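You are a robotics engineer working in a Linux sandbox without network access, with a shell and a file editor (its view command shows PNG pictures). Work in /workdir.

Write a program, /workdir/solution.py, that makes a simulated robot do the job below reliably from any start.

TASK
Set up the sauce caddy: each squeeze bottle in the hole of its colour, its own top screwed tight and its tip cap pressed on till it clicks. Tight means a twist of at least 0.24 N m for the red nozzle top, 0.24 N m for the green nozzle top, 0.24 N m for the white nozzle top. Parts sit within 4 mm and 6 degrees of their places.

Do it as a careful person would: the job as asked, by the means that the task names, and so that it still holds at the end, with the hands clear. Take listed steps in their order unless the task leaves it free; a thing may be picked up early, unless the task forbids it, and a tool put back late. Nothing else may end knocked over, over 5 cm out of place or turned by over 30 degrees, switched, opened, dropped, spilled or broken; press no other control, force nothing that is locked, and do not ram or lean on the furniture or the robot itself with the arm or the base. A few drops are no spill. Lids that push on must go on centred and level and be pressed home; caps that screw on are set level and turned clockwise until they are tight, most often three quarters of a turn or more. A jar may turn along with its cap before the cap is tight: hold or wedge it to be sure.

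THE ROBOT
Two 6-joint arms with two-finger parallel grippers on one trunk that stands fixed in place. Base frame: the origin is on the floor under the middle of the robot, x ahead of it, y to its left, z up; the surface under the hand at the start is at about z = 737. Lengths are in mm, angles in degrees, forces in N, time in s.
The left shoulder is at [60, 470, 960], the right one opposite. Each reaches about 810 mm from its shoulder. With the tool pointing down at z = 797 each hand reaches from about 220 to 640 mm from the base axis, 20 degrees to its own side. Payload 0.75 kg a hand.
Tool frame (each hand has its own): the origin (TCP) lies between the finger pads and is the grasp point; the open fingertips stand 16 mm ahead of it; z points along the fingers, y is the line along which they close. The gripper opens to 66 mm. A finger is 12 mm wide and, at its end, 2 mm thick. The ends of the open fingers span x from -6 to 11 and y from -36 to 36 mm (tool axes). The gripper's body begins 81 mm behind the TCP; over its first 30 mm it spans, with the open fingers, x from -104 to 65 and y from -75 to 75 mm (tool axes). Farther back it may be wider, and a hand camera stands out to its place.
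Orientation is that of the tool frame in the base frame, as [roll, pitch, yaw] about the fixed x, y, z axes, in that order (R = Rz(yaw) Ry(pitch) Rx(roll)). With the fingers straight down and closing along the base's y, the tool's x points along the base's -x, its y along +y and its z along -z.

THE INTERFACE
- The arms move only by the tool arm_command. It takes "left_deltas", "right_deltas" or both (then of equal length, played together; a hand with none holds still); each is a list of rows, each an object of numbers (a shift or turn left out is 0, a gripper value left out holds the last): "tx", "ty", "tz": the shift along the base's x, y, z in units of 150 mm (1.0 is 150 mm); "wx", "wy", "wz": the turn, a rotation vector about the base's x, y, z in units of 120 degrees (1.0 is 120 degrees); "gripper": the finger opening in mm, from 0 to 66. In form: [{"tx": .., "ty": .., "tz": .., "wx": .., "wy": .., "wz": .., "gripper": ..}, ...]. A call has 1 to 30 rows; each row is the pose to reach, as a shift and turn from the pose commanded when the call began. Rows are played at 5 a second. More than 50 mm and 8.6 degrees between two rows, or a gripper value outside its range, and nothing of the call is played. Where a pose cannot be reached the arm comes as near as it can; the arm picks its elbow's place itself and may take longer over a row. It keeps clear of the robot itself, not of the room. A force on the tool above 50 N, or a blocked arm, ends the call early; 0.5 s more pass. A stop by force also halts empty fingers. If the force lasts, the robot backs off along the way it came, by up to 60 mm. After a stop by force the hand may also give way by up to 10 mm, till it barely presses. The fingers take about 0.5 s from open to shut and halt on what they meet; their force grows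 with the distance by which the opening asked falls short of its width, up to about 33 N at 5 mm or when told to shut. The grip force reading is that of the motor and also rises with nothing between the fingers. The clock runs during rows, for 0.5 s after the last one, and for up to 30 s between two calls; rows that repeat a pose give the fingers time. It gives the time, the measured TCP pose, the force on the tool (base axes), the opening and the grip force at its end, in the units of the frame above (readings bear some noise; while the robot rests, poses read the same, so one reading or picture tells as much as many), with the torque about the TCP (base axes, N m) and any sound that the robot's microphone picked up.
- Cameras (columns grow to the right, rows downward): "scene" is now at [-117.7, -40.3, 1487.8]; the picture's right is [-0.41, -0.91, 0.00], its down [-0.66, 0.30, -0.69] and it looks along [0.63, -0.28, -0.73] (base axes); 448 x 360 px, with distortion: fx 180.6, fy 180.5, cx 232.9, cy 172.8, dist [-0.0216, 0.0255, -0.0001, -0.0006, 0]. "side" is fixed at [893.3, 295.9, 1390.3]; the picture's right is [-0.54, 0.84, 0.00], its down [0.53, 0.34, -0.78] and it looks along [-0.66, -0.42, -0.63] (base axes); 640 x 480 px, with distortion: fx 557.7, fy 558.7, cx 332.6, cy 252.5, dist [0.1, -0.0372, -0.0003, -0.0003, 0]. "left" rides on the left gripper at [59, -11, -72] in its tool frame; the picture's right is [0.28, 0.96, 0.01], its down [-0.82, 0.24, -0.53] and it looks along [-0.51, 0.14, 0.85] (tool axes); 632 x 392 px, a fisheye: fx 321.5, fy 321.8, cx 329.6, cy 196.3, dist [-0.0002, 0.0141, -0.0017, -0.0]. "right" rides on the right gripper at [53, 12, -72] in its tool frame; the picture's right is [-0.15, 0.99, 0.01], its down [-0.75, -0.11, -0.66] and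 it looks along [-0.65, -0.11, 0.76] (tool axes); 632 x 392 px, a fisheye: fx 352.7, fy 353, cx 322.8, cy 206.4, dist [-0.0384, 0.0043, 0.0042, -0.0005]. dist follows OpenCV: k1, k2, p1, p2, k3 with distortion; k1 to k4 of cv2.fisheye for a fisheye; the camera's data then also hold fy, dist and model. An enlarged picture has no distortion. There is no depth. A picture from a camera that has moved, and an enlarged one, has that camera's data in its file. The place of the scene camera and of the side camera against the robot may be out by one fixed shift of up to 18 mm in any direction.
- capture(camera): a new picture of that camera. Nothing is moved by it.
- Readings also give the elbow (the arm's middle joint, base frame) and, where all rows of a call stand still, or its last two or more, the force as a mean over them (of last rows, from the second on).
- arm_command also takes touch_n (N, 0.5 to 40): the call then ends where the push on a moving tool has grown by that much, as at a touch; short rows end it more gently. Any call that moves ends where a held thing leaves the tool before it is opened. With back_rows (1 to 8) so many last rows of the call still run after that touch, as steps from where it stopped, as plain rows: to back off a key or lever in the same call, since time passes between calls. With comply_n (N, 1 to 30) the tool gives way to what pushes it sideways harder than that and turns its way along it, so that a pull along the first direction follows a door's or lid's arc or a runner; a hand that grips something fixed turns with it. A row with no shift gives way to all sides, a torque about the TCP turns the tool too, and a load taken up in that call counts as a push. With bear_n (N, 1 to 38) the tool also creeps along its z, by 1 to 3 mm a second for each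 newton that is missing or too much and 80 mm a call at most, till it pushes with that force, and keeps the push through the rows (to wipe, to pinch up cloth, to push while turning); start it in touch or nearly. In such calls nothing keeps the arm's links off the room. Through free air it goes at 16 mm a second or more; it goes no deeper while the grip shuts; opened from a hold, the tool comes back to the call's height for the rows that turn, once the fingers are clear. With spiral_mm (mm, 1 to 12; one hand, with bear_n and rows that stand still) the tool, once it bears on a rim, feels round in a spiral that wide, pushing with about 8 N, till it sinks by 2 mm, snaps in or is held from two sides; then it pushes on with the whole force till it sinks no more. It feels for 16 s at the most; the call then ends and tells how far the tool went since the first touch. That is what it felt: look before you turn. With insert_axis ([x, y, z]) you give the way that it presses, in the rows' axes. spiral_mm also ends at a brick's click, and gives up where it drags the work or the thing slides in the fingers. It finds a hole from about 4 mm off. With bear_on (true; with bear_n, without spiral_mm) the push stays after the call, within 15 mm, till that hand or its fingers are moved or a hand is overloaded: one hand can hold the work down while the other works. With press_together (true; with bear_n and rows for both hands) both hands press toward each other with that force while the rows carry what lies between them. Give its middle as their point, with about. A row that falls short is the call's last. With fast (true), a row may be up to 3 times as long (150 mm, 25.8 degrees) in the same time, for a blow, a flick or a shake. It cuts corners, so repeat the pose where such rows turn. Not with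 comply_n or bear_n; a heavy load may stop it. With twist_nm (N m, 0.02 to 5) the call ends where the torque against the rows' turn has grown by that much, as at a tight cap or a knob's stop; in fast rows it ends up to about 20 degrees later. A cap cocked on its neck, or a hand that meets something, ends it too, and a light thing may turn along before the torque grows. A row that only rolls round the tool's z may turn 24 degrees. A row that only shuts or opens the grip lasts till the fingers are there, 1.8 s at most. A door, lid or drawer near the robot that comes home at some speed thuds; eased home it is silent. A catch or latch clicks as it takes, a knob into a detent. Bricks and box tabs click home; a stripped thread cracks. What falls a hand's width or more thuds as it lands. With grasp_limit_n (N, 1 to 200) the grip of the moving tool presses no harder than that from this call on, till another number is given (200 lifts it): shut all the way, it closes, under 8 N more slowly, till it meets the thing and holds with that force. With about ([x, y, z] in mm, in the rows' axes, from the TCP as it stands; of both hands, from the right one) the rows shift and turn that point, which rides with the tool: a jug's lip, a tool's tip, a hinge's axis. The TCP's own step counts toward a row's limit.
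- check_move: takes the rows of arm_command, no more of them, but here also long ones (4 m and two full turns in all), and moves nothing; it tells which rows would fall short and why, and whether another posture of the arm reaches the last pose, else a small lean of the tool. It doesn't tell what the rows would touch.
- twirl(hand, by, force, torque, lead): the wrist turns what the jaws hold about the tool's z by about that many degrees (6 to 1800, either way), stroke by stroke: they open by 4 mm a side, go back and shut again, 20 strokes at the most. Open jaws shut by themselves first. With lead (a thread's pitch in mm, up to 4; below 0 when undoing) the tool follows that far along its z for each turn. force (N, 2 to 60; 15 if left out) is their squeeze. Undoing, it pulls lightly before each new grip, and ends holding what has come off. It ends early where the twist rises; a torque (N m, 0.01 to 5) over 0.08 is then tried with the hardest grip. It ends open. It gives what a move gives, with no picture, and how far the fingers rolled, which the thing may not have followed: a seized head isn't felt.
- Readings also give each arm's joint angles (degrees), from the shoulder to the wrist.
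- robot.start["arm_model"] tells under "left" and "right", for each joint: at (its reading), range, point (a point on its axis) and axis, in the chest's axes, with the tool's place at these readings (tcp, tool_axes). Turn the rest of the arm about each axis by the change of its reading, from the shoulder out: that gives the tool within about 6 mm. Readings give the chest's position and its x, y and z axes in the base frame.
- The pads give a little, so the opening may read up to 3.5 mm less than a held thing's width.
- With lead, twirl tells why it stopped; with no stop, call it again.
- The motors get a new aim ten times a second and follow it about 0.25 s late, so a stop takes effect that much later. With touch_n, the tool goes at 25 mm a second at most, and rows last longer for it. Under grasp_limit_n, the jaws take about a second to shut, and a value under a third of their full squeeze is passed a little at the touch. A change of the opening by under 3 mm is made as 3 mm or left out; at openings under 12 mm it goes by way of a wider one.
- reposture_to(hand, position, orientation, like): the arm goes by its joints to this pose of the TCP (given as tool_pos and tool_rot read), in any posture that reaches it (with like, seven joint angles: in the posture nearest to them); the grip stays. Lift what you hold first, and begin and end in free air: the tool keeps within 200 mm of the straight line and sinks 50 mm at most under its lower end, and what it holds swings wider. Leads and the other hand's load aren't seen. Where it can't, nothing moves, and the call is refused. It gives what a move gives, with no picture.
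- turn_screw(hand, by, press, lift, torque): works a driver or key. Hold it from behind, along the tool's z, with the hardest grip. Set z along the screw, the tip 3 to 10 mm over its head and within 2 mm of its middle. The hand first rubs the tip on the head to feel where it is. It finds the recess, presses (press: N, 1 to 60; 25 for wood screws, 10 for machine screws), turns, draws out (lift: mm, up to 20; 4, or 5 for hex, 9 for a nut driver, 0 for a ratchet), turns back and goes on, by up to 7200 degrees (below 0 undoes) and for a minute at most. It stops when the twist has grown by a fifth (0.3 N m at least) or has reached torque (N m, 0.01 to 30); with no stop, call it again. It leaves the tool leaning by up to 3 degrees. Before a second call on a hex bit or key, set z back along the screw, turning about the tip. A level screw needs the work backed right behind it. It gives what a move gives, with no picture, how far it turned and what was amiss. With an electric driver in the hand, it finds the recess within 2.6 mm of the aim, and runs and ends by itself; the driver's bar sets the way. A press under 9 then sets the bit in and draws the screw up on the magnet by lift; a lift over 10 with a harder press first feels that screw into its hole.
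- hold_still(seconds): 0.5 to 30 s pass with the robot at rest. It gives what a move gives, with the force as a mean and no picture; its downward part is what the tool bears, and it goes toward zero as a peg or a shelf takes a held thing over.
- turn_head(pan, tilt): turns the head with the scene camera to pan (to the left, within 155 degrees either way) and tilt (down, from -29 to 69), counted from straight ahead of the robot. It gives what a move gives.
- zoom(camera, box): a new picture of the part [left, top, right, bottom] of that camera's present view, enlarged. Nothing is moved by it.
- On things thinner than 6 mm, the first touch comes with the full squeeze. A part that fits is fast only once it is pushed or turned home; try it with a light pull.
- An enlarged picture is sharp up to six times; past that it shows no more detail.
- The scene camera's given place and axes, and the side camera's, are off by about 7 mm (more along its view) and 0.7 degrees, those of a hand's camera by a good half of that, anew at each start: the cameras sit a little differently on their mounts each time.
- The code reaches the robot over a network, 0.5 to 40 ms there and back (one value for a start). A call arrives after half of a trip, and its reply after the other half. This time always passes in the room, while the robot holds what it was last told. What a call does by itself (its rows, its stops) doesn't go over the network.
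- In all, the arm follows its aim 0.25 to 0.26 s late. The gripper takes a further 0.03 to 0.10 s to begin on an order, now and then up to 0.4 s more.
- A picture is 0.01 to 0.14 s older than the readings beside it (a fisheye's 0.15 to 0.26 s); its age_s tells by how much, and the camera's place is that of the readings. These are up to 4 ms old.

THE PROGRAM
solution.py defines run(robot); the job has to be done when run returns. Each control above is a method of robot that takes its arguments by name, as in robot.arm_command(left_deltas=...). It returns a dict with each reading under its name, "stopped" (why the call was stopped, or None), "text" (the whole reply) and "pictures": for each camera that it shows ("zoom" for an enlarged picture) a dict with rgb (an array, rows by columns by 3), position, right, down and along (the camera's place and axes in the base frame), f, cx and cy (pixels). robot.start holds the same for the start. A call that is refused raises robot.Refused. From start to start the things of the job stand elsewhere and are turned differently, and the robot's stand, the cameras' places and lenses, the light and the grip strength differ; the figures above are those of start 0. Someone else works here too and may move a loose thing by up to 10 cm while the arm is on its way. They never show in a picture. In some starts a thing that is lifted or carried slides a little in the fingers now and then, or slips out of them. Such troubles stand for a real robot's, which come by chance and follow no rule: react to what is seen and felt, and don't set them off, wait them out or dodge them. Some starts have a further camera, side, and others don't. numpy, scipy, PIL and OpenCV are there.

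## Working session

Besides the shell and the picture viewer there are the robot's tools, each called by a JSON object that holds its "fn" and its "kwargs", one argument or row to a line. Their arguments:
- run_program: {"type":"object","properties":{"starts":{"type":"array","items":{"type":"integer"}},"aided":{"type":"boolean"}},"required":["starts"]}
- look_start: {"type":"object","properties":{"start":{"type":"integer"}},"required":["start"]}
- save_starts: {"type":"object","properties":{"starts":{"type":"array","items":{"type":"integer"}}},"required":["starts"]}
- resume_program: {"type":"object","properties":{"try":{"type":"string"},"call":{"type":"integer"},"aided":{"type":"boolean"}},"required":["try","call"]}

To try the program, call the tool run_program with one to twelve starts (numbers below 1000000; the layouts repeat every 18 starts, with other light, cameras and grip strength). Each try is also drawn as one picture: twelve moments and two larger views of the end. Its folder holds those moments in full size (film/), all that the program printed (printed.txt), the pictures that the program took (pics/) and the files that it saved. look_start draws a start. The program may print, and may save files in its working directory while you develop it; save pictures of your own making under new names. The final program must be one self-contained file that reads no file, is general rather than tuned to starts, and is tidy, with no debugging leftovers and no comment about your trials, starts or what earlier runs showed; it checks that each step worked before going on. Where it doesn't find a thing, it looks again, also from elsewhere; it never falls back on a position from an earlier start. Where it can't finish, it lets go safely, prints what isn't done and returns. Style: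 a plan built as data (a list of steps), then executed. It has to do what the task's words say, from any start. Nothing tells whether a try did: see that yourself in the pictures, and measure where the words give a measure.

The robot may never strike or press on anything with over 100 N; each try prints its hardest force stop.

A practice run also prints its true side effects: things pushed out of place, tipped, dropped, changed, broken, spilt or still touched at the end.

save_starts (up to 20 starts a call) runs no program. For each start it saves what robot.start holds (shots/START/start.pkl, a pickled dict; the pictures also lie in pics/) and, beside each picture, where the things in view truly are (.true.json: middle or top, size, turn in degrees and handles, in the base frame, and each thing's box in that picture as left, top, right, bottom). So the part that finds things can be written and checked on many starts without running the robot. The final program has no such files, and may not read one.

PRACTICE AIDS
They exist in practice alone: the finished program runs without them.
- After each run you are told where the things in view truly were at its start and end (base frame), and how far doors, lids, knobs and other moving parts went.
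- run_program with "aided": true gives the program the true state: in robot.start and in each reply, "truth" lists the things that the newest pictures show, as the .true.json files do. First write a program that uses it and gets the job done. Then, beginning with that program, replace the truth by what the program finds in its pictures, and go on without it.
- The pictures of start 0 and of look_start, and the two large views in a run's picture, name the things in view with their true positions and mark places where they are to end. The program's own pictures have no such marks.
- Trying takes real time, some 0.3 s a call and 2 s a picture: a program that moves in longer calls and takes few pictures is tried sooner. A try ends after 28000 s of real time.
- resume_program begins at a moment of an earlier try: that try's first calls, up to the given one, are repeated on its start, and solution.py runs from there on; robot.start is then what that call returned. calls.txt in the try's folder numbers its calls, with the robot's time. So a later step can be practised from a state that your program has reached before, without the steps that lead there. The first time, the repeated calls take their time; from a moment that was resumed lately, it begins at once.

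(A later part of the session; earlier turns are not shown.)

View /workdir/dev/m.png

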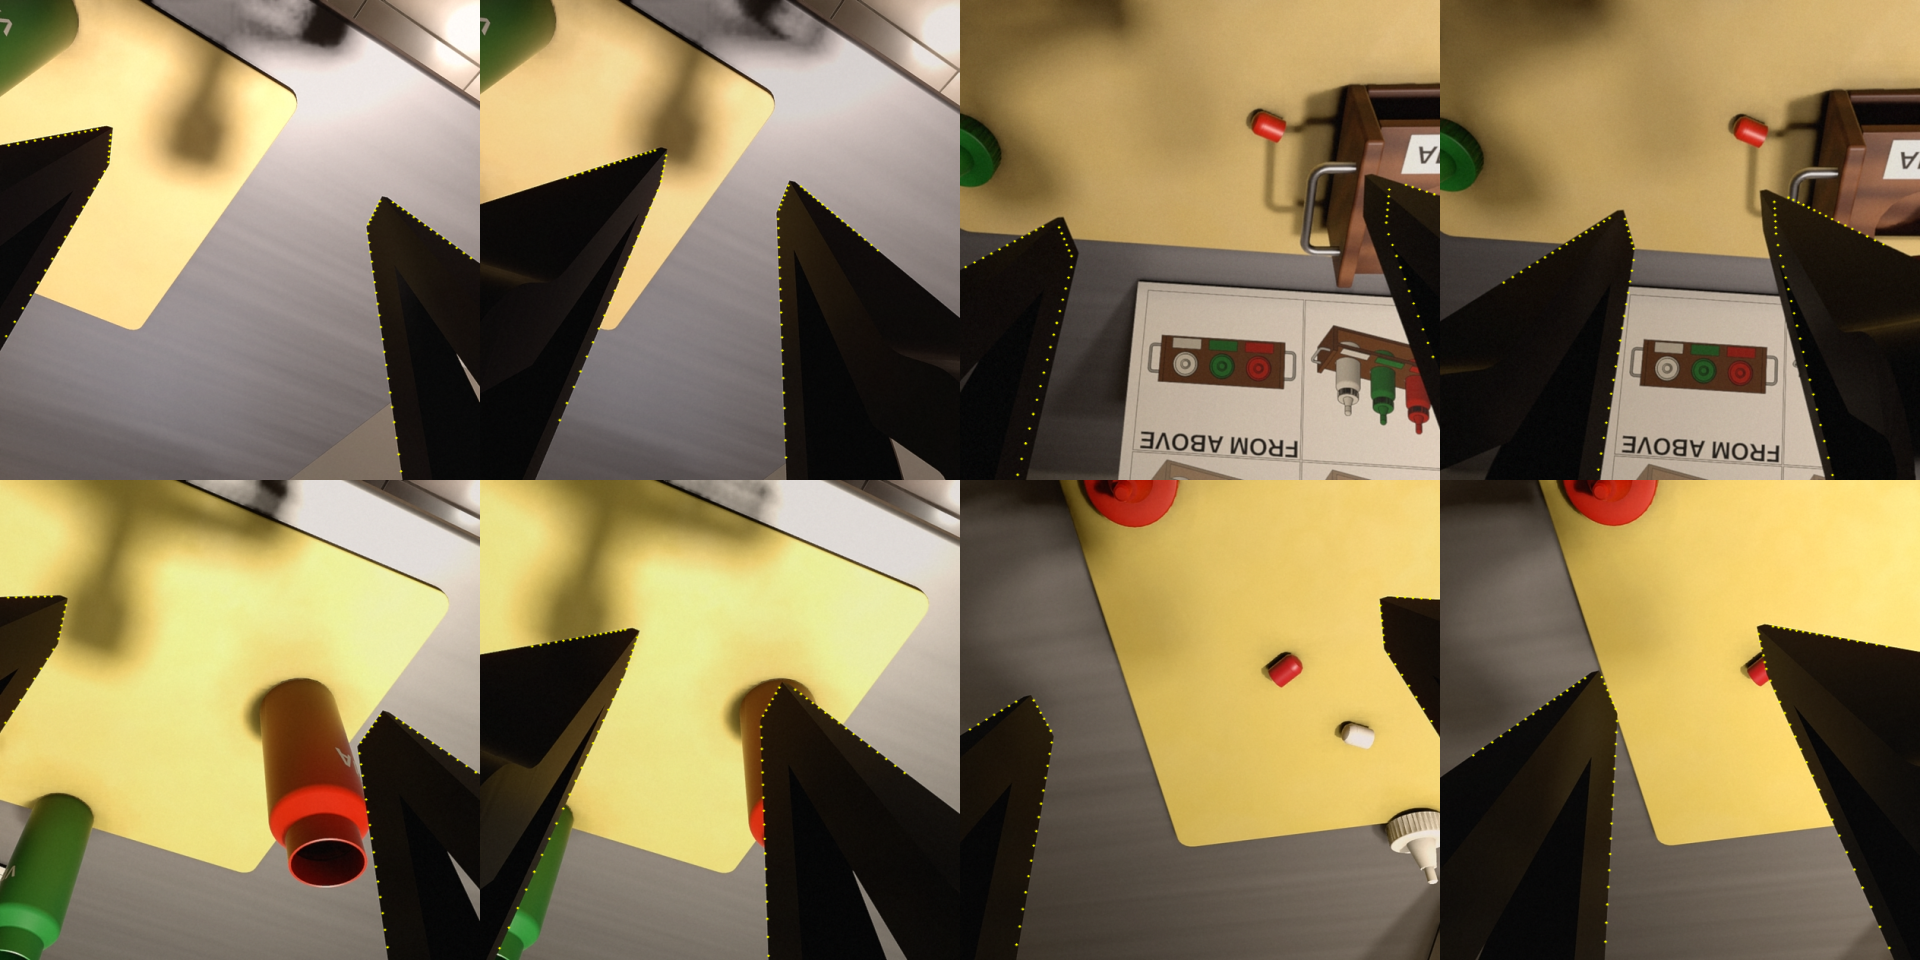

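```bash
cd /workdir && ls && ls dev dev/src runs && wc -l dev/src/*.py
```

```text
dev
pics
runs
shots
solution.py
start0
dev:
a1.py
a2.py
cad0.py
e1.py
e2.py
e3.py
fing.py
fing2.py
geo.py
lay.py
m.png
m2.png
mont.py
mounts.py
pnp.py
scene0.png
scene1.png
side0.png
side1.png
src
util.py

dev/src:
10_geom.py
20_shapes.py
30_view.py
base0.py
vis0.py

runs:
002_start0
003_start0
004_start0
005_start0
005_start1
005_start2
005_start3
   98 dev/src/10_geom.py
   97 dev/src/20_shapes.py
  204 dev/src/30_view.py
  107 dev/src/base0.py
   69 dev/src/vis0.py
  575 total
```

```bash
cd /workdir && cat dev/src/10_geom.py dev/src/20_shapes.py dev/src/30_view.py
```

```text
import math
from collections import namedtuple
from itertools import product

import cv2
import numpy as np
from scipy.optimize import least_squares
from scipy.spatial.transform import Rotation


# ---------------------------------------------------------------- geometry (mm, degrees)

X, Y, Z = np.eye(3)


def norm(v):
    return float(np.linalg.norm(v))


def unit(v):
    v = np.asarray(v, float)
    return v / (np.linalg.norm(v, axis=-1, keepdims=True) + 1e-12)


def wrap(angle):
    return (angle + 180.0) % 360.0 - 180.0


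def heading(v):
    return math.degrees(math.atan2(v[1], v[0]))


def angle(a, b):
    return math.degrees(math.acos(np.clip(unit(a) @ unit(b), -1, 1)))


def turn(vector):
    """Rotation matrix of a rotation vector."""
    return cv2.Rodrigues(np.radians(np.asarray(vector, float)))[0]


def turn_vector(R):
    return np.degrees(Rotation.from_matrix(R).as_rotvec())


def swing(a, b):
    """The least rotation that takes direction a to direction b."""
    return turn(unit(np.cross(a, b) + 1e-9 * np.cross(a, [1, 2, 3])) * angle(a, b))


def ry(deg):
    c, s = math.cos(math.radians(deg)), math.sin(math.radians(deg))
    return np.array([[c, 0, s], [0, 1, 0], [-s, 0, c]])


def rz(deg):
    c, s = math.cos(math.radians(deg)), math.sin(math.radians(deg))
    return np.array([[c, -s, 0], [s, c, 0], [0, 0, 1]])


class Pose:
    """A place p and axes R; `a @ b` chains poses and `a(points)` maps points."""

    def __init__(self, p=(0, 0, 0), R=np.eye(3)):
        self.p, self.R = np.array(p, float), np.array(R, float)

    def __matmul__(self, other):
        return Pose(self(other.p), self.R @ other.R)

    def __call__(self, points):
        return np.asarray(points, float) @ self.R.T + self.p

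    def __add__(self, shift):
        return Pose(self.p + shift, self.R)

    @property
    def inv(self):
        return Pose(-self.p @ self.R, self.R.T)

    @property
    def axis(self):
        return self.R[:, 2]

    def turned(self, R, about):
        return Pose(about + R @ (self.p - about), R @ self.R)

    def toward(self, other, share):
        return Pose(self.p + share * (other.p - self.p), turn(share * turn_vector(other.R @ self.R.T)) @ self.R)

    def gap(self, other):
        """Shift and rotation vector that lead to the other pose."""
        return np.r_[other.p - self.p, turn_vector(other.R @ self.R.T)]


def pointing(azimuth, tilt, roll=0.0):
    """Tool axes with the fingers `tilt` off straight down toward `azimuth`, rolled about themselves."""
    return rz(azimuth) @ ry(180 - tilt) @ rz(roll)


# ---------------------------------------------------------------- shapes of the parts

Contour = namedtuple("Contour", "points tangents inward")


class Lathe:
    """A turned part: its profile as (radius, height, samples on the side above) and its sharp rings."""

    def __init__(self, profile, rings):
        self.r, self.h, counts = np.array(profile, float).T
        self.radius, self.height = self.r.max(), self.h.max()
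        self.middle = np.array([0, 0, self.height / 2])
        self.size = math.hypot(2 * self.radius, self.height)
        self.rings = np.vstack([np.c_[np.full((n, 2), (r, h)), (np.arange(n) + 0.5) * 2 * np.pi / n]
                                for r, h, n in rings])
        sides = []
        for i, n in enumerate(counts[:-1].astype(int)):
            dr, dh = self.r[i + 1] - self.r[i], self.h[i + 1] - self.h[i]
            sides += [(self.r[i] + t * dr, self.h[i] + t * dh, dr / dh, side)
                      for t in (np.arange(n) + 0.5) / max(n, 1) for side in (1, -1)]
        self.sides = np.array(sides)

    def contour(self, pose, eye):
        """The outline and the sharp rings as far as they can be seen from `eye`."""
        local = pose.inv(eye)
        facing = Pose(pose.p, pose.R @ rz(heading(local)))
        r, h, slope, side = self.sides.T
        cosine = (r + slope * (local[2] - h)) / (math.hypot(*local[:2]) + 1e-6)
        phi = np.r_[self.rings[:, 2], side * np.arccos(np.clip(cosine, -1, 1))]
        r, h, n = np.r_[self.rings[:, 0], r], np.r_[self.rings[:, 1], h], len(self.rings)
        c, s = np.cos(phi), np.sin(phi)
        points = facing(np.c_[r * c, r * s, h])
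        tangents = np.r_[np.c_[-s, c, 0 * c][:n], unit(np.c_[slope * c[n:], slope * s[n:], np.ones(len(slope))])]
        inward = np.c_[-c, -s, 0.1 * np.sign(self.height / 2 - h)]
        seen = np.r_[np.ones(n, bool), np.abs(cosine) < 1] & ~self.hides(pose, eye, points, self.size)
        return Contour(points[seen], (tangents @ facing.R.T)[seen], (inward @ facing.R.T)[seen])

    def hides(self, pose, eye, points, within=None, margin=-0.12):
        """Which points lie behind this part."""
        points, eye = pose.inv(points), pose.inv(eye)
        way = unit(eye - points)
        if within:
            steps = np.linspace(0.08, 1, 24)[None] ** 2 * within
        else:
            steps = ((self.middle - points) * way).sum(1)[:, None] + np.linspace(-0.5, 0.5, 32) * self.size
        at = points[:, None] + way[:, None] * steps[..., None]
        wall = np.interp(at[..., 2], self.h, self.r + margin, left=0, right=0)
        return ((np.hypot(at[..., 0], at[..., 1]) < wall) & (steps > 0)).any(1)


class Caddy:
    """The caddy: x runs along its holes, z = 0 is its underside."""
    PLATE, FLOOR, HOLE_RADIUS = 50.0, 6.0, 28.1
    HOLES = np.array([[x, 10.0, 0] for x in (-82, 0, 82)]) + [0, 0, PLATE]
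    LABELS = HOLES + [0, -47.5, 0]
    BOXES = [((-140, -52, 0), (-131, 52, 66)), ((131, -52, 0), (140, 52, 66)), ((-131, -52, 44), (131, 52, PLATE))]
    middle, size, radius = np.array([0, 0, PLATE]), 120.0, 52.0

    def __init__(self):
        phi = np.linspace(0, 2 * np.pi, 36, endpoint=False)
        ring = np.c_[np.cos(phi), np.sin(phi), 0 * phi]
        lines = [((-125, y, self.PLATE), (125, y, self.PLATE)) for y in (-52, 52)]
        lines += [((x, -48, 65.5), (x, 48, 65.5)) for x in (-139.6, 139.6)]
        for label, side in product(self.LABELS, (1, -1)):
            lines += [(label + [-29, 11.5 * side, 0], label + [29, 11.5 * side, 0]),
                      (label + [32 * side, -8, 0], label + [32 * side, 8, 0])]
        parts = [(hole + self.HOLE_RADIUS * ring, np.cross(Z, ring)) for hole in self.HOLES]
        for a, b in lines:
            points = np.linspace(a, b, int(norm(np.subtract(b, a)) / 7) + 2)
            parts.append((points, np.tile(unit(np.subtract(b, a)), (len(points), 1))))
        self.points, self.tangents = (np.vstack(column) for column in zip(*parts))

    def contour(self, pose, eye):
        points, tangents = pose(self.points), self.tangents @ pose.R.T
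        seen = ~self.hides(pose, eye, points)
        return Contour(points[seen], tangents[seen], np.cross(pose.axis, tangents[seen]))

    def hides(self, pose, eye, points, margin=0.0):
        points = pose.inv(points)
        way = unit(pose.inv(eye) - points) + 1e-9
        hidden = np.zeros(len(points), bool)
        for low, high in self.BOXES:
            a, b = (np.subtract(low, margin - 0.7) - points) / way, (np.add(high, margin - 0.7) - points) / way
            hidden |= np.maximum(np.minimum(a, b).max(1), 0) < np.maximum(a, b).min(1)
        return hidden


BOTTLE = Lathe([(27, 0, 30), (27, 106.5, 5), (19, 116, 7), (19, 132, 0)],
               [(27, 0, 40), (27, 106.5, 24), (19, 116, 30), (19, 132, 60), (17.7, 132.01, 30)])
TOP = Lathe([(23, 0, 7), (23, 15, 0), (22.6, 15.6, 0), (10.8, 15.61, 12), (5.8, 35.6, 0), (3.45, 35.61, 7),
             (3.45, 45.8, 0), (2.6, 47, 0)],
            [(23, 0, 40), (22.6, 15.6, 80), (10.8, 15.61, 36), (5.8, 35.6, 20), (3.45, 45.8, 14)])
CAP = Lathe([(7, 0, 14), (7, 13.6, 3), (6.6, 16, 4), (4.5, 18.2, 0), (0, 19, 0)],
            [(7, 0, 40), (3.7, -0.01, 16), (7, 13.6, 10), (4.5, 18.2, 20)])
CADDY = Caddy()


# ---------------------------------------------------------------- pictures and the fitting of shapes to them

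Fit = namedtuple("Fit", "pose score info count")


def soft(x):
    return 0.5 + 0.5 * np.tanh(x)


class View:
    """One picture with its lens and the pose of its camera."""

    def __init__(self, picture, pose=None):
        self.rgb = picture["rgb"]
        self.pose = pose or self.stated_pose(picture)
        self.focal = np.array([picture["f"], picture.get("fy", picture["f"])])
        self.centre = np.array([picture["cx"], picture["cy"]])
        self.dist, self.fisheye = picture.get("dist"), picture.get("model") == "fisheye"
        self.size = np.array(self.rgb.shape[1::-1])
        self.blocked = np.zeros(self.rgb.shape[:2], np.uint8)
        self.cache = {}

    @staticmethod
    def stated_pose(picture):
        u, _, v = np.linalg.svd(np.array([picture["right"], picture["down"], picture["along"]], float).T)
        return Pose(picture["position"], u @ v)

    @property
    def eye(self):
        return self.pose.p

    def stretch(self, square):
        if self.dist is None:
            return 1.0
        return np.polyval(np.r_[1, self.dist[:4 if self.fisheye else 2]][::-1], np.minimum(square, 4))

    def project(self, points):
        q = (np.asarray(points, float) - self.eye) @ self.pose.R
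        if self.fisheye:
            across = np.hypot(q[..., :1], q[..., 1:2]) + 1e-9
            flat = q[..., :2] * np.arctan2(across, q[..., 2:]) / across
        else:
            flat = q[..., :2] / np.maximum(q[..., 2:], 1.0)
        return self.centre + self.focal * flat * self.stretch((flat * flat).sum(-1, keepdims=True))

    def ray(self, pixels):
        flat = (np.asarray(pixels, float) - self.centre) / self.focal
        seen = off = np.linalg.norm(flat, axis=-1, keepdims=True) + 1e-9
        for _ in range(6):
            off = seen / self.stretch(off * off)
        off = off if self.fisheye else np.arctan(off)
        return np.concatenate([flat / seen * np.sin(off), np.cos(off)], -1) @ self.pose.R.T

    def on_plane(self, pixels, height):
        ray = self.ray(pixels)
        return self.eye + ray * (height - self.eye[2]) / np.minimum(ray[..., 2:], -1e-3)

    def scale(self, point):
        """Pixels to the millimetre at a point."""
        return norm(self.project(point + np.eye(3)) - self.project(point)) / math.sqrt(2)

    def shows(self, pixels, border=3):
        inside = ((pixels >= border) & (pixels < self.size - border)).all(-1)
        col, row = np.clip(pixels, 0, self.size - 1).astype(int).T
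        return inside & (self.blocked[row, col] == 0)

    def tones(self, blur):
        """Log brightness and stressed log colour, in which edges are sought."""
        if blur not in self.cache:
            log = np.log(cv2.GaussianBlur(self.rgb.astype(np.float32), (0, 0), blur) + 14)
            mean = log.mean(2, keepdims=True)
            self.cache[blur] = np.dstack([mean, 1.6 * (log - mean)])
        return self.cache[blur]

    def colour(self, name):
        """How far each pixel has the named colour, from 0 to 1."""
        if name not in self.cache:
            r, g, b = np.log(cv2.GaussianBlur(self.rgb.astype(np.float32), (0, 0), 1.0) + 6).transpose(2, 0, 1)
            self.cache[name] = {
                "red": lambda: soft((r - g - 0.35 - 0.45 * np.clip(g - b, 0, 1)) / 0.12),
                "green": lambda: soft((g - r - 0.22) / 0.1) * soft((g - b - 0.12) / 0.08),
                "white": lambda: soft((0.45 - (r + g) / 2 + b) / 0.12) * soft((0.33 - abs(r - g)) / 0.08)
                * soft((g - 3.9) / 0.3),
                None: lambda: np.ones_like(r)}[name]()
        return self.cache[name]

    def edge_maps(self, shrink, colour):
        """For 16 directions of the normal: how clear an edge with the colour on its inner side is."""
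        if (shrink, colour) not in self.cache:
            size = tuple(self.size // shrink)
            small = [cv2.resize(image[:size[1] * shrink, :size[0] * shrink], size, interpolation=cv2.INTER_AREA)
                     for image in (self.tones(max(0.8, 0.5 * shrink)), self.colour(colour), self.blocked)]
            gx, gy = (cv2.Sobel(small[0], cv2.CV_32F, *order) / 8 for order in ((1, 0), (0, 1)))
            xx, xy, yy = (gx * gx).sum(2), (gx * gy).sum(2), (gy * gy).sum(2)
            maps = []
            for phi in np.arange(16) * np.pi / 8:
                c, s = math.cos(phi), math.sin(phi)
                along = np.sqrt(np.maximum(c * c * xx + 2 * c * s * xy + s * s * yy, 0) + 1e-12)
                clear = along / (along + 0.035) * (along * along / (xx + yy + 1e-9)) ** 2
                inner = cv2.warpAffine(small[1], np.float32([[1, 0, -1.5 * c], [0, 1, -1.5 * s]]), size)
                maps.append(np.where(small[2] > 0, 0.2, clear * (0.25 + 0.75 * inner)).astype(np.float32))
            self.cache[shrink, colour] = np.array(maps)
        return self.cache[shrink, colour]

    def trace(self, contour, covers=()):
        """The contour's uncovered points with their pixels and inward normals."""
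        points, tangents, inward = contour
        free = np.ones(len(points), bool)
        for shape, pose in covers:
            free &= ~shape.hides(pose, self.eye, points, margin=0.8)
        points, tangents, inward = points[free], tangents[free], inward[free]
        pixels = self.project(points)
        normals = unit(self.project(points + 0.2 * tangents) - pixels)[:, ::-1] * [1, -1]
        flip = ((self.project(points + inward) - pixels) * normals).sum(1) < 0
        return points, pixels, np.where(flip[:, None], -normals, normals)

    def nearest_edges(self, pixels, normals, reach, blur, colour):
        """For each pixel, how far along its normal the likeliest edge lies, and how clear that is."""
        steps = np.arange(-reach - 2, reach + 3, dtype=float)
        line = pixels[:, None] + steps[:, None] * normals[:, None]

        def sample(image, shift):
            at = (line + shift[:, None]).astype(np.float32)
            return cv2.remap(image, at[..., 0], at[..., 1], cv2.INTER_LINEAR, borderMode=cv2.BORDER_REPLICATE)

        tones = sum(sample(self.tones(blur), k * blur * normals[:, ::-1] * [1, -1]) for k in (-2, 0, 2))
        slope = np.linalg.norm(tones[:, 2:] - tones[:, :-2], axis=2) * blur / 6
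        inner = sample(self.colour(colour), (1.5 + blur) * normals)[:, 2:-2]
        left, mid, right = slope[:, :-2], slope[:, 1:-1], slope[:, 2:]
        clear = ((mid >= left) & (mid > right)) * mid / (mid + 0.03) * (0.3 + 0.7 * inner)
        best = np.arange(len(pixels)), (clear * np.exp(-1.5 * (steps[2:-2] / reach) ** 2)).argmax(1)
        bend = np.minimum(left[best] - 2 * mid[best] + right[best], -1e-9)
        return steps[2:-2][best[1]] + np.clip(0.5 * (left[best] - right[best]) / bend, -0.5, 0.5), clear[best]


def match(view, shape, colour, guesses, spread, covers=(), keep=3):
    """Slides each guessed pose's contour over the picture; gives the best poses and the step in pixels."""
    scale = view.scale(guesses[0](shape.middle))
    shrink = int(np.clip(round(scale * shape.size / 70), 1, 8))
    reach = int(min(spread * scale / shrink, 150)) + 2
    pad = 2 * reach
    maps = np.pad(view.edge_maps(shrink, colour), ((0, 0), (pad, pad), (pad, pad)), constant_values=0.15)
    rows, cols = np.mgrid[-reach:reach + 1, -reach:reach + 1]
    near = (1 - 0.15 * (rows ** 2 + cols ** 2) / reach ** 2).astype(np.float32)
    found = []
    for pose in guesses:
        _, pixels, normals = view.trace(shape.contour(pose, view.eye), covers)
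        corner = np.round((pixels + 0.5) / shrink - 0.5).astype(int) + pad - reach
        inside = ((corner >= 0) & (corner + pad < maps.shape[:0:-1])).all(1)
        bins = np.round(np.arctan2(normals[:, 1], normals[:, 0]) * 8 / np.pi).astype(int) % 16
        total = np.full(near.shape, 0.15 * (~inside).sum(), np.float32)
        for k, (col, row) in zip(bins[inside], corner[inside]):
            total += maps[k, row:row + pad + 1, col:col + pad + 1]
        total *= near / max(len(pixels), 20)
        middle = pose(shape.middle)
        for _ in range(2):
            row, col = np.unravel_index(total.argmax(), total.shape)
            ray = view.ray(view.project(middle) + shrink * np.array([col - reach, row - reach]))
            found.append((total[row, col], pose + (view.eye + ray * norm(middle - view.eye) - middle)))
            total[max(row - 3, 0):row + 4, max(col - 3, 0):col + 4] = 0
    return [pose for _, pose in sorted(found, key=lambda item: -item[0])[:keep]], shrink


def refine(view, shape, colour, pose, prior, firmness, coarse=2, covers=()):
    """Pulls a shape's contour onto the picture's edges; `firmness` (6 x 6) ties it to the `prior` pose."""
    stages = [(2 * coarse + 3, max(1.0, 0.6 * coarse))] * 2 + [(coarse + 3, max(1.0, 0.4 * coarse))] * 2
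    for reach, blur in stages + [(3, 1.0)] * 3:
        points, pixels, normals = view.trace(shape.contour(pose, view.eye), covers)
        shown = view.shows(pixels)
        if shown.sum() < 15:
            return Fit(pose, 0.0, np.zeros((6, 6)), 0)
        points, pixels, normals = points[shown], pixels[shown], normals[shown]
        miss, clear = view.nearest_edges(pixels, normals, reach, blur, colour)
        middle = pose(shape.middle)
        pull = np.stack([((view.project(points + 0.1 * e) - pixels) * normals).sum(1) for e in np.eye(3)], 1) / 0.1
        slope = np.c_[pull, np.cross(points - middle, pull) * math.pi / 180]
        back = Pose(middle, pose.R).gap(Pose(prior(shape.middle), prior.R))
        step, noise = np.zeros(6), max(0.7, reach / 4)
        for _ in range(5):
            weight = clear / (1 + ((miss - slope @ step) / noise) ** 2) / noise ** 2 * min(1, 25 / len(miss))
            info = slope.T @ (slope * weight[:, None])
            step = np.linalg.solve(info + firmness, slope.T @ (weight * miss) + firmness @ back)
        pose = pose.turned(turn(step[3:]), middle) + step[:3]
    score = float(np.mean(clear * np.exp(-0.5 * ((miss - slope @ step) / max(0.9, 0.35 * coarse)) ** 2)))
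    return Fit(pose, score, info, len(miss))


def locate(view, shape, colour, guess, spread, tilt=3.0, depth=None, turns=(np.eye(3),), covers=()):
    """The best fit of a shape within about `spread` (sideways) and `depth` (along the view) of a guess."""
    depth = spread if depth is None else depth
    middle = guess(shape.middle)
    sight, distance = unit(middle - view.eye), norm(middle - view.eye)
    layers = int(min(depth / (0.045 * distance) + 0.5, 4))
    guesses = [guess.turned(R, middle) + sight * depth * k / max(layers, 1)
               for k in sorted(range(-layers, layers + 1), key=abs) for R in turns]
    starts, shrink = match(view, shape, colour, guesses, spread, covers, keep=3 + (len(turns) > 1) * 2)
    firmness = np.zeros((6, 6))
    firmness[:3, :3] = np.eye(3) / spread ** 2 + np.outer(sight, sight) * (4 / depth ** 2 - 1 / spread ** 2)
    firmness[3:, 3:] = np.diag(1 / np.broadcast_to(tilt, 3) ** 2)
    fits = [refine(view, shape, colour, start, Pose(middle - start.R @ shape.middle, start.R), firmness, shrink, covers)
            for start in starts]
    return max(fits, key=lambda fit: fit.score * min(1, fit.count / 40))
```

```bash
cd /workdir && cat dev/src/base0.py dev/util.py dev/e3.py
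```

```text
import math, pickle, time
import numpy as np, cv2
from scipy.spatial.transform import Rotation
np.set_printoptions(precision=2,suppress=True,linewidth=200)
X,Y,Z=np.eye(3)
def unit(v):
    v=np.asarray(v,float); return v/(np.linalg.norm(v)+1e-12)
def rot(axis,deg): return Rotation.from_rotvec(unit(axis)*math.radians(deg)).as_matrix()
def rotvec(R): return np.degrees(Rotation.from_matrix(R).as_rotvec())
def from_rotvec(w): return Rotation.from_rotvec(np.radians(w)).as_matrix()
def ry(d):
    c,s=math.cos(math.radians(d)),math.sin(math.radians(d)); return np.array([[c,0,s],[0,1,0],[-s,0,c]])
def rz(d):
    c,s=math.cos(math.radians(d)),math.sin(math.radians(d)); return np.array([[c,-s,0],[s,c,0],[0,0,1]])
def wrap(a): return (a+180.)%360.-180.
SH={'left':np.array([60.,470,960]),'right':np.array([60.,-470,960])}
SG={'left':np.array([-1,1,1,-1,1,-1.]),'right':np.ones(6)}
LO=np.array([-175,-104,2,-175,-105,-175.]); HI=np.array([175,70,178,175,126,175.])
def fk(h,q,full=False):
    R1=rz(q[0]); e=SH[h]+R1@ry(q[1])@[60,0,300.]; Rf=R1@ry(q[1]+q[2]); w=e+300*Rf[:,2]
    R=Rf@rz(q[3])@ry(q[4])@rz(q[5]); p=w+199.7*R[:,2]
    return (p,R,e,w) if full else (p,R)
def ik(h,p,R,margin=2):
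    w=p-199.7*R[:,2]-SH[h]; d=np.linalg.norm(w); L=math.hypot(60,300); off=math.degrees(math.atan2(60,300))
    if d>L+300-3 or d<100: return []
    bend=math.degrees(math.acos((d*d-L*L-9e4)/(600*L))); a=math.degrees(math.acos((d*d+L*L-9e4)/(2*d*L)))
    q0=math.degrees(math.atan2(w[1],w[0])); q1=math.degrees(math.atan2(math.hypot(w[0],w[1]),w[2]))-a-off; q2=bend+off
    M=(rz(q0)@ry(q1+q2)).T@R; q4=math.degrees(math.acos(np.clip(M[2,2],-1,1)))
    q3=math.degrees(math.atan2(M[1,2],M[0,2])); q5=math.degrees(math.atan2(M[2,1],-M[2,0]))
    out=[np.array([q0,q1,q2,q3,q4,q5]),np.array([q0,q1,q2,wrap(q3+180),-q4,wrap(q5+180)])]
    return [q for q in out if (q>LO+margin).all() and (q<HI-margin).all()]
def tool(az,tilt,roll=0):
    """tool leaning `tilt` from straight down toward azimuth az"""
    return rz(az)@ry(180-tilt)@rz(roll)
class Bot:
    def __init__(s,robot):
        s.robot=robot; s.r=dict(robot.start); s.log=[]; s.rec('start',{},robot.start)
    def rec(s,name,kw,r):
        d={k:v for k,v in r.items() if k not in('pictures',)}
        d['pictures']={c:{k:(cv2.imencode('.png',v[...,::-1])[1] if k=='rgb' else v) for k,v in p.items()} for c,p in r.get('pictures',{}).items()}
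        d['state']={k:v for k,v in s.r.items() if k.startswith(('left','right')) and k not in('pictures',)}
        with open('log.pkl','ab') as f: pickle.dump((name,kw,d),f)
    def call(s,name,**kw):
        r=getattr(s.robot,name)(**kw)
        s.r.update({k:v for k,v in r.items() if k!='pictures'}); s.rec(name,kw,r)
        if r.get('stopped'): print('STOPPED',name,r['stopped'])
        return r
    def pose(s,h): return np.array(s.r[h+'_tool_pos']),Rotation.from_euler('xyz',s.r[h+'_tool_rot'],degrees=True).as_matrix()
    def q(s,h): return np.delete(np.array(s.r[h+'_joint angles']),2)*SG[h]
    def true(s,name):
        return next(t for t in s.r['truth'] if t['name']==name)
    def rows(s,h,rows,**kw): return s.call('arm_command',**{h+'_deltas':rows},**kw)
    def play(s,h,poses,p0,R0,grip=None,**kw):
        for i in range(0,len(poses),30):
            rows=[]
            for p,R in poses[i:i+30]:
                d=(p-p0)/150; w=rotvec(R@R0.T)/120
                rows.append(dict(zip(('tx','ty','tz','wx','wy','wz'),map(float,[*d,*w]))))
                if grip is not None: rows[-1]['gripper']=float(grip)
            r=s.rows(h,rows,**kw); p0,R0=p,R
            if r.get('stopped'): break
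        return r
    def line(s,h,p,R=None,step=30,turn=6,grip=None,hold=1,**kw):
        p0,R0=s.pose(h); R=R0 if R is None else R; w=rotvec(R@R0.T); p=np.asarray(p,float)
        n=max(1,math.ceil(max(np.linalg.norm(p-p0)/step,np.linalg.norm(w)/turn)))
        ts=list(np.arange(1,n+1)/n)+[1]*hold
        return s.play(h,[(p0+t*(p-p0),from_rotvec(t*w)@R0) for t in ts],p0,R0,grip,**kw)
    def joints(s,h,q1,grip=None):
        q0=s.q(h); n=2
        while True:
            ts=np.arange(n+1)/n; ts=0.5*ts+0.5*(1-np.cos(np.pi*ts))/2
            P=[fk(h,q0+t*(q1-q0)) for t in ts]
            if all(np.linalg.norm(a[0]-b[0])<45 and np.linalg.norm(rotvec(a[1]@b[1].T))<8 for a,b in zip(P,P[1:])): break
            n+=1
        return s.play(h,P[1:]+P[-1:],*P[0],grip)
    def go(s,h,p,R,grip=None):
        q0=s.q(h); qs=ik(h,np.asarray(p,float),R); q=min(qs,key=lambda q:np.abs(q-q0).sum()); return s.joints(h,q,grip)
    def show(s,h,tag=''):
        print(tag,'t',s.r['time_s'],s.r[h+'_tool_pos'],s.r[h+'_tool_rot'],'F',s.r[h+'_force'],'T',s.r[h+'_torque'],'g',s.r[h+'_grip_width'],s.r[h+'_grip_force'],'q',s.q(h))
    def grip(s,h,w,n=2,**kw): return s.rows(h,[dict(gripper=float(w))]*n,**kw)
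    def cap(s,c): return s.call('capture',camera=c)['pictures'][c]
    def zoom(s,c,box): return s.call('zoom',camera=c,box=[int(round(v)) for v in box])['pictures']['zoom']
    def extra(s,r):
        return [l for l in r['text'].split('\n') if not l.startswith(('left_','right_','chest','head','time_s','left joints','right joints'))]
def project(c,P):
    P=np.atleast_2d(P)-c['position']; x,y,z=P@c['right'],P@c['down'],P@c['along']; k=c.get('dist')
    if c.get('model')=='fisheye':
        r=np.hypot(x,y)+1e-9; t=np.arctan2(r,z); s=t*(1+k[0]*t**2+k[1]*t**4+k[2]*t**6+k[3]*t**8)/r; u,v=x*s,y*s
    else:
        u,v=x/z,y/z
        if k is not None:
            r2=u*u+v*v; s=1+k[0]*r2+k[1]*r2*r2; u,v=u*s,v*s
    return np.stack([c['cx']+c['f']*u,c['cy']+c.get('fy',c['f'])*v],1)
def cmask(rgb,col):
    r,g,b=[rgb[...,i].astype(float) for i in range(3)]
    if col=='red': return (r>1.7*g)&(r>1.5*b)&(r>40)
    if col=='green': return (g>1.25*r)&(g>1.15*b)&(g>25)
    return (b>0.72*r)&(b>120)
def blob_near(c,col,P,mina=30):
    n,lab,st,ce=cv2.connectedComponentsWithStats(cmask(c['rgb'],col).astype(np.uint8)); uv=project(c,P)[0]
    i=min((i for i in range(1,n) if st[i,4]>mina),key=lambda i:np.linalg.norm(ce[i]-uv)); return st[i],ce[i]
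def zoom_blob(b,h,col,P,minw=105):
    c=b.cap(h); st,ce=blob_near(c,col,P); w=max(minw,1.25*st[2],1.25*st[3]*1.0)/2; x,y=st[0]+st[2]/2,st[1]+st[3]/2
    z=b.zoom(h,[max(0,x-w),max(0,y-w),min(631,x+w),min(391,y+w)]); print('zoom',col,w,z['rgb'].shape,z['f'],'off',ce-project(c,P)[0]); return z
def look_pose(P,R,dist,x=5):
    """tool pose with P on the camera's line of sight a little past the fingertips"""
    d=unit([x-52,0,69+35.]); return np.asarray(P,float)-R@(np.array([52,0,-69.])+dist*d)
import pickle,sys,glob,time,os
for _f in sorted(glob.glob('/workdir/dev/src/[1-8][0-9]_*.py')): exec(compile(open(_f).read(),_f,'exec'))
np.set_printoptions(precision=2,suppress=True,linewidth=200)
def load(run,start='*',pics=True):
    d=glob.glob(f'/workdir/runs/{int(run):03d}_start{start}')[0]; out=[]
    with open(d+'/log.pkl','rb') as f:
        while True:
            try: n,kw,r=pickle.load(f)
            except EOFError: break
            if pics:
                for p in r.get('pictures',{}).values(): p['rgb']=cv2.imdecode(p['rgb'],1)[...,::-1].copy()
            out.append((n,kw,r))
    return out
SG={'left':np.array([-1,1,1,-1,1,-1.]),'right':np.ones(6)}
def rpose(st,h): return Pose(st[h+'_tool_pos'],Rotation.from_euler('xyz',st[h+'_tool_rot'],degrees=True).as_matrix())
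def rq(st,h): return np.delete(np.array(st[h+'_joint angles']),2)*SG[h]
def tpose(truth,name):
    t=next(t for t in truth if t['name']==name); c=np.array(t['centre'])
    return Pose(c-[0,0,t['size'][2]/2],rz(t['yaw']))
def draw(v,shape,pose,im=None,col=(0,255,255),covers=(),r=8):
    im=np.ascontiguousarray(v.rgb[...,::-1]) if im is None else im
    px=v.trace(shape.contour(pose,v.eye),covers)[1]
    for u in px[v.shows(px)]: cv2.circle(im,(int(round(u[0]*8)),int(round(u[1]*8))),r,col,-1,cv2.LINE_AA,3)
    return im
def label(im,s,y=16): cv2.putText(im,s,(4,y),0,.55,(0,0,0),3); cv2.putText(im,s,(4,y),0,.55,(255,255,0),1); return im
def sheet(ims,cols,w,out='/workdir/dev/m.png'):
    ims=[cv2.resize(a,(w,int(a.shape[0]*w/a.shape[1])),interpolation=cv2.INTER_AREA) for a in ims]; rows=[]
    for i in range(0,len(ims),cols):
        r=ims[i:i+cols]; c=np.zeros((max(a.shape[0] for a in r),w*cols,3),np.uint8)
        for j,a in enumerate(r): c[:a.shape[0],j*w:j*w+w]=a
        rows.append(c)
    cv2.imwrite(out,np.vstack(rows))
HULL=np.array([[x,y,z] for x in(-104,65) for y in(-75,75) for z in(-81,-130)]+[[0,36,16],[0,-36,16]],float)
def clear(h,q):
    p,R,e,w=fk(h,q,True); H=p+HULL@R.T
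    return H[:,2].min()>915 and (H[:,0]-np.maximum(H[:,2]-950,0)*.5).max()<600 and w[2]>950 and np.hypot(*(w-SH[h])[:2])>170 and np.hypot(*(H-SH[h])[:,:2].T).min()>150 and (H[:,1]*np.sign(SH[h][1])).min()>-230
def run(robot):
    b=Bot(robot); cad=np.array(b.true('wooden sauce caddy')['centre']); rng=np.random.default_rng(int(cad.sum()))
    PK={'left':([300,430,1130],tool(-10,0)),'right':([300,-430,1130],tool(10,0))}
    for h in PK: b.go(h,*PK[h])
    b.call('turn_head',pan=0,tilt=52); c=b.cap('scene'); w=448*c['f']/900/2; hh=w*360/448
    for x in(330,580):
        for y in(340,0,-340):
            u=project(c,[x,y*(1 if x>400 else .95),770])[0]; b.zoom('scene',[u[0]-w,u[1]-hh,u[0]+w,u[1]+hh])
    for h in PK:
        b.go(h,[330,300*np.sign(SH[h][1]),960],tool(0,0))
        for g in(66,30):
            b.grip(h,g); p,R=b.pose(h); c=b.cap(h); u=project(c,p+R@[0,0,5])[0]; b.zoom(h,[u[0]-150,max(0,u[1]-100),u[0]+150,u[1]+100])
        b.grip(h,66); n=0
        for k in range(20000):
            az=rng.uniform(-180,180); tilt=rng.uniform(0,1)**1.2*75; R=tool(az,tilt,rng.uniform(-180,180))
            d=R@unit([-.35+rng.uniform(-.2,.25),rng.uniform(-.3,.3),1]); p=cad+[0,0,20]-d*rng.uniform(200,380)-R@[52,0,-69]
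            if d[2]>-.55: continue
            qs=ik(h,p,R,8); q0=b.q(h)
            if not qs: continue
            q=qs[0] if abs(qs[0][3])<=90 or len(qs)<2 else qs[1]
            if abs(q[3])>100 or abs(q[4])<12 or not all(clear(h,q0+t*(q-q0)) for t in np.linspace(.1,1,10)): continue
            b.joints(h,q); b.cap(h); n+=1
            if n%4==0:
                q=b.q(h); dq=np.sign(q-q0)*[4,4,4,5,5,5]
                if clear(h,q+dq) and ik(h,*fk(h,q+dq)): b.joints(h,q+dq); b.joints(h,q); b.cap(h)
            if n>=16: break
        print(h,n,k); p,R=b.pose(h); b.line(h,p+[0,0,40]); b.go(h,*PK[h])
```

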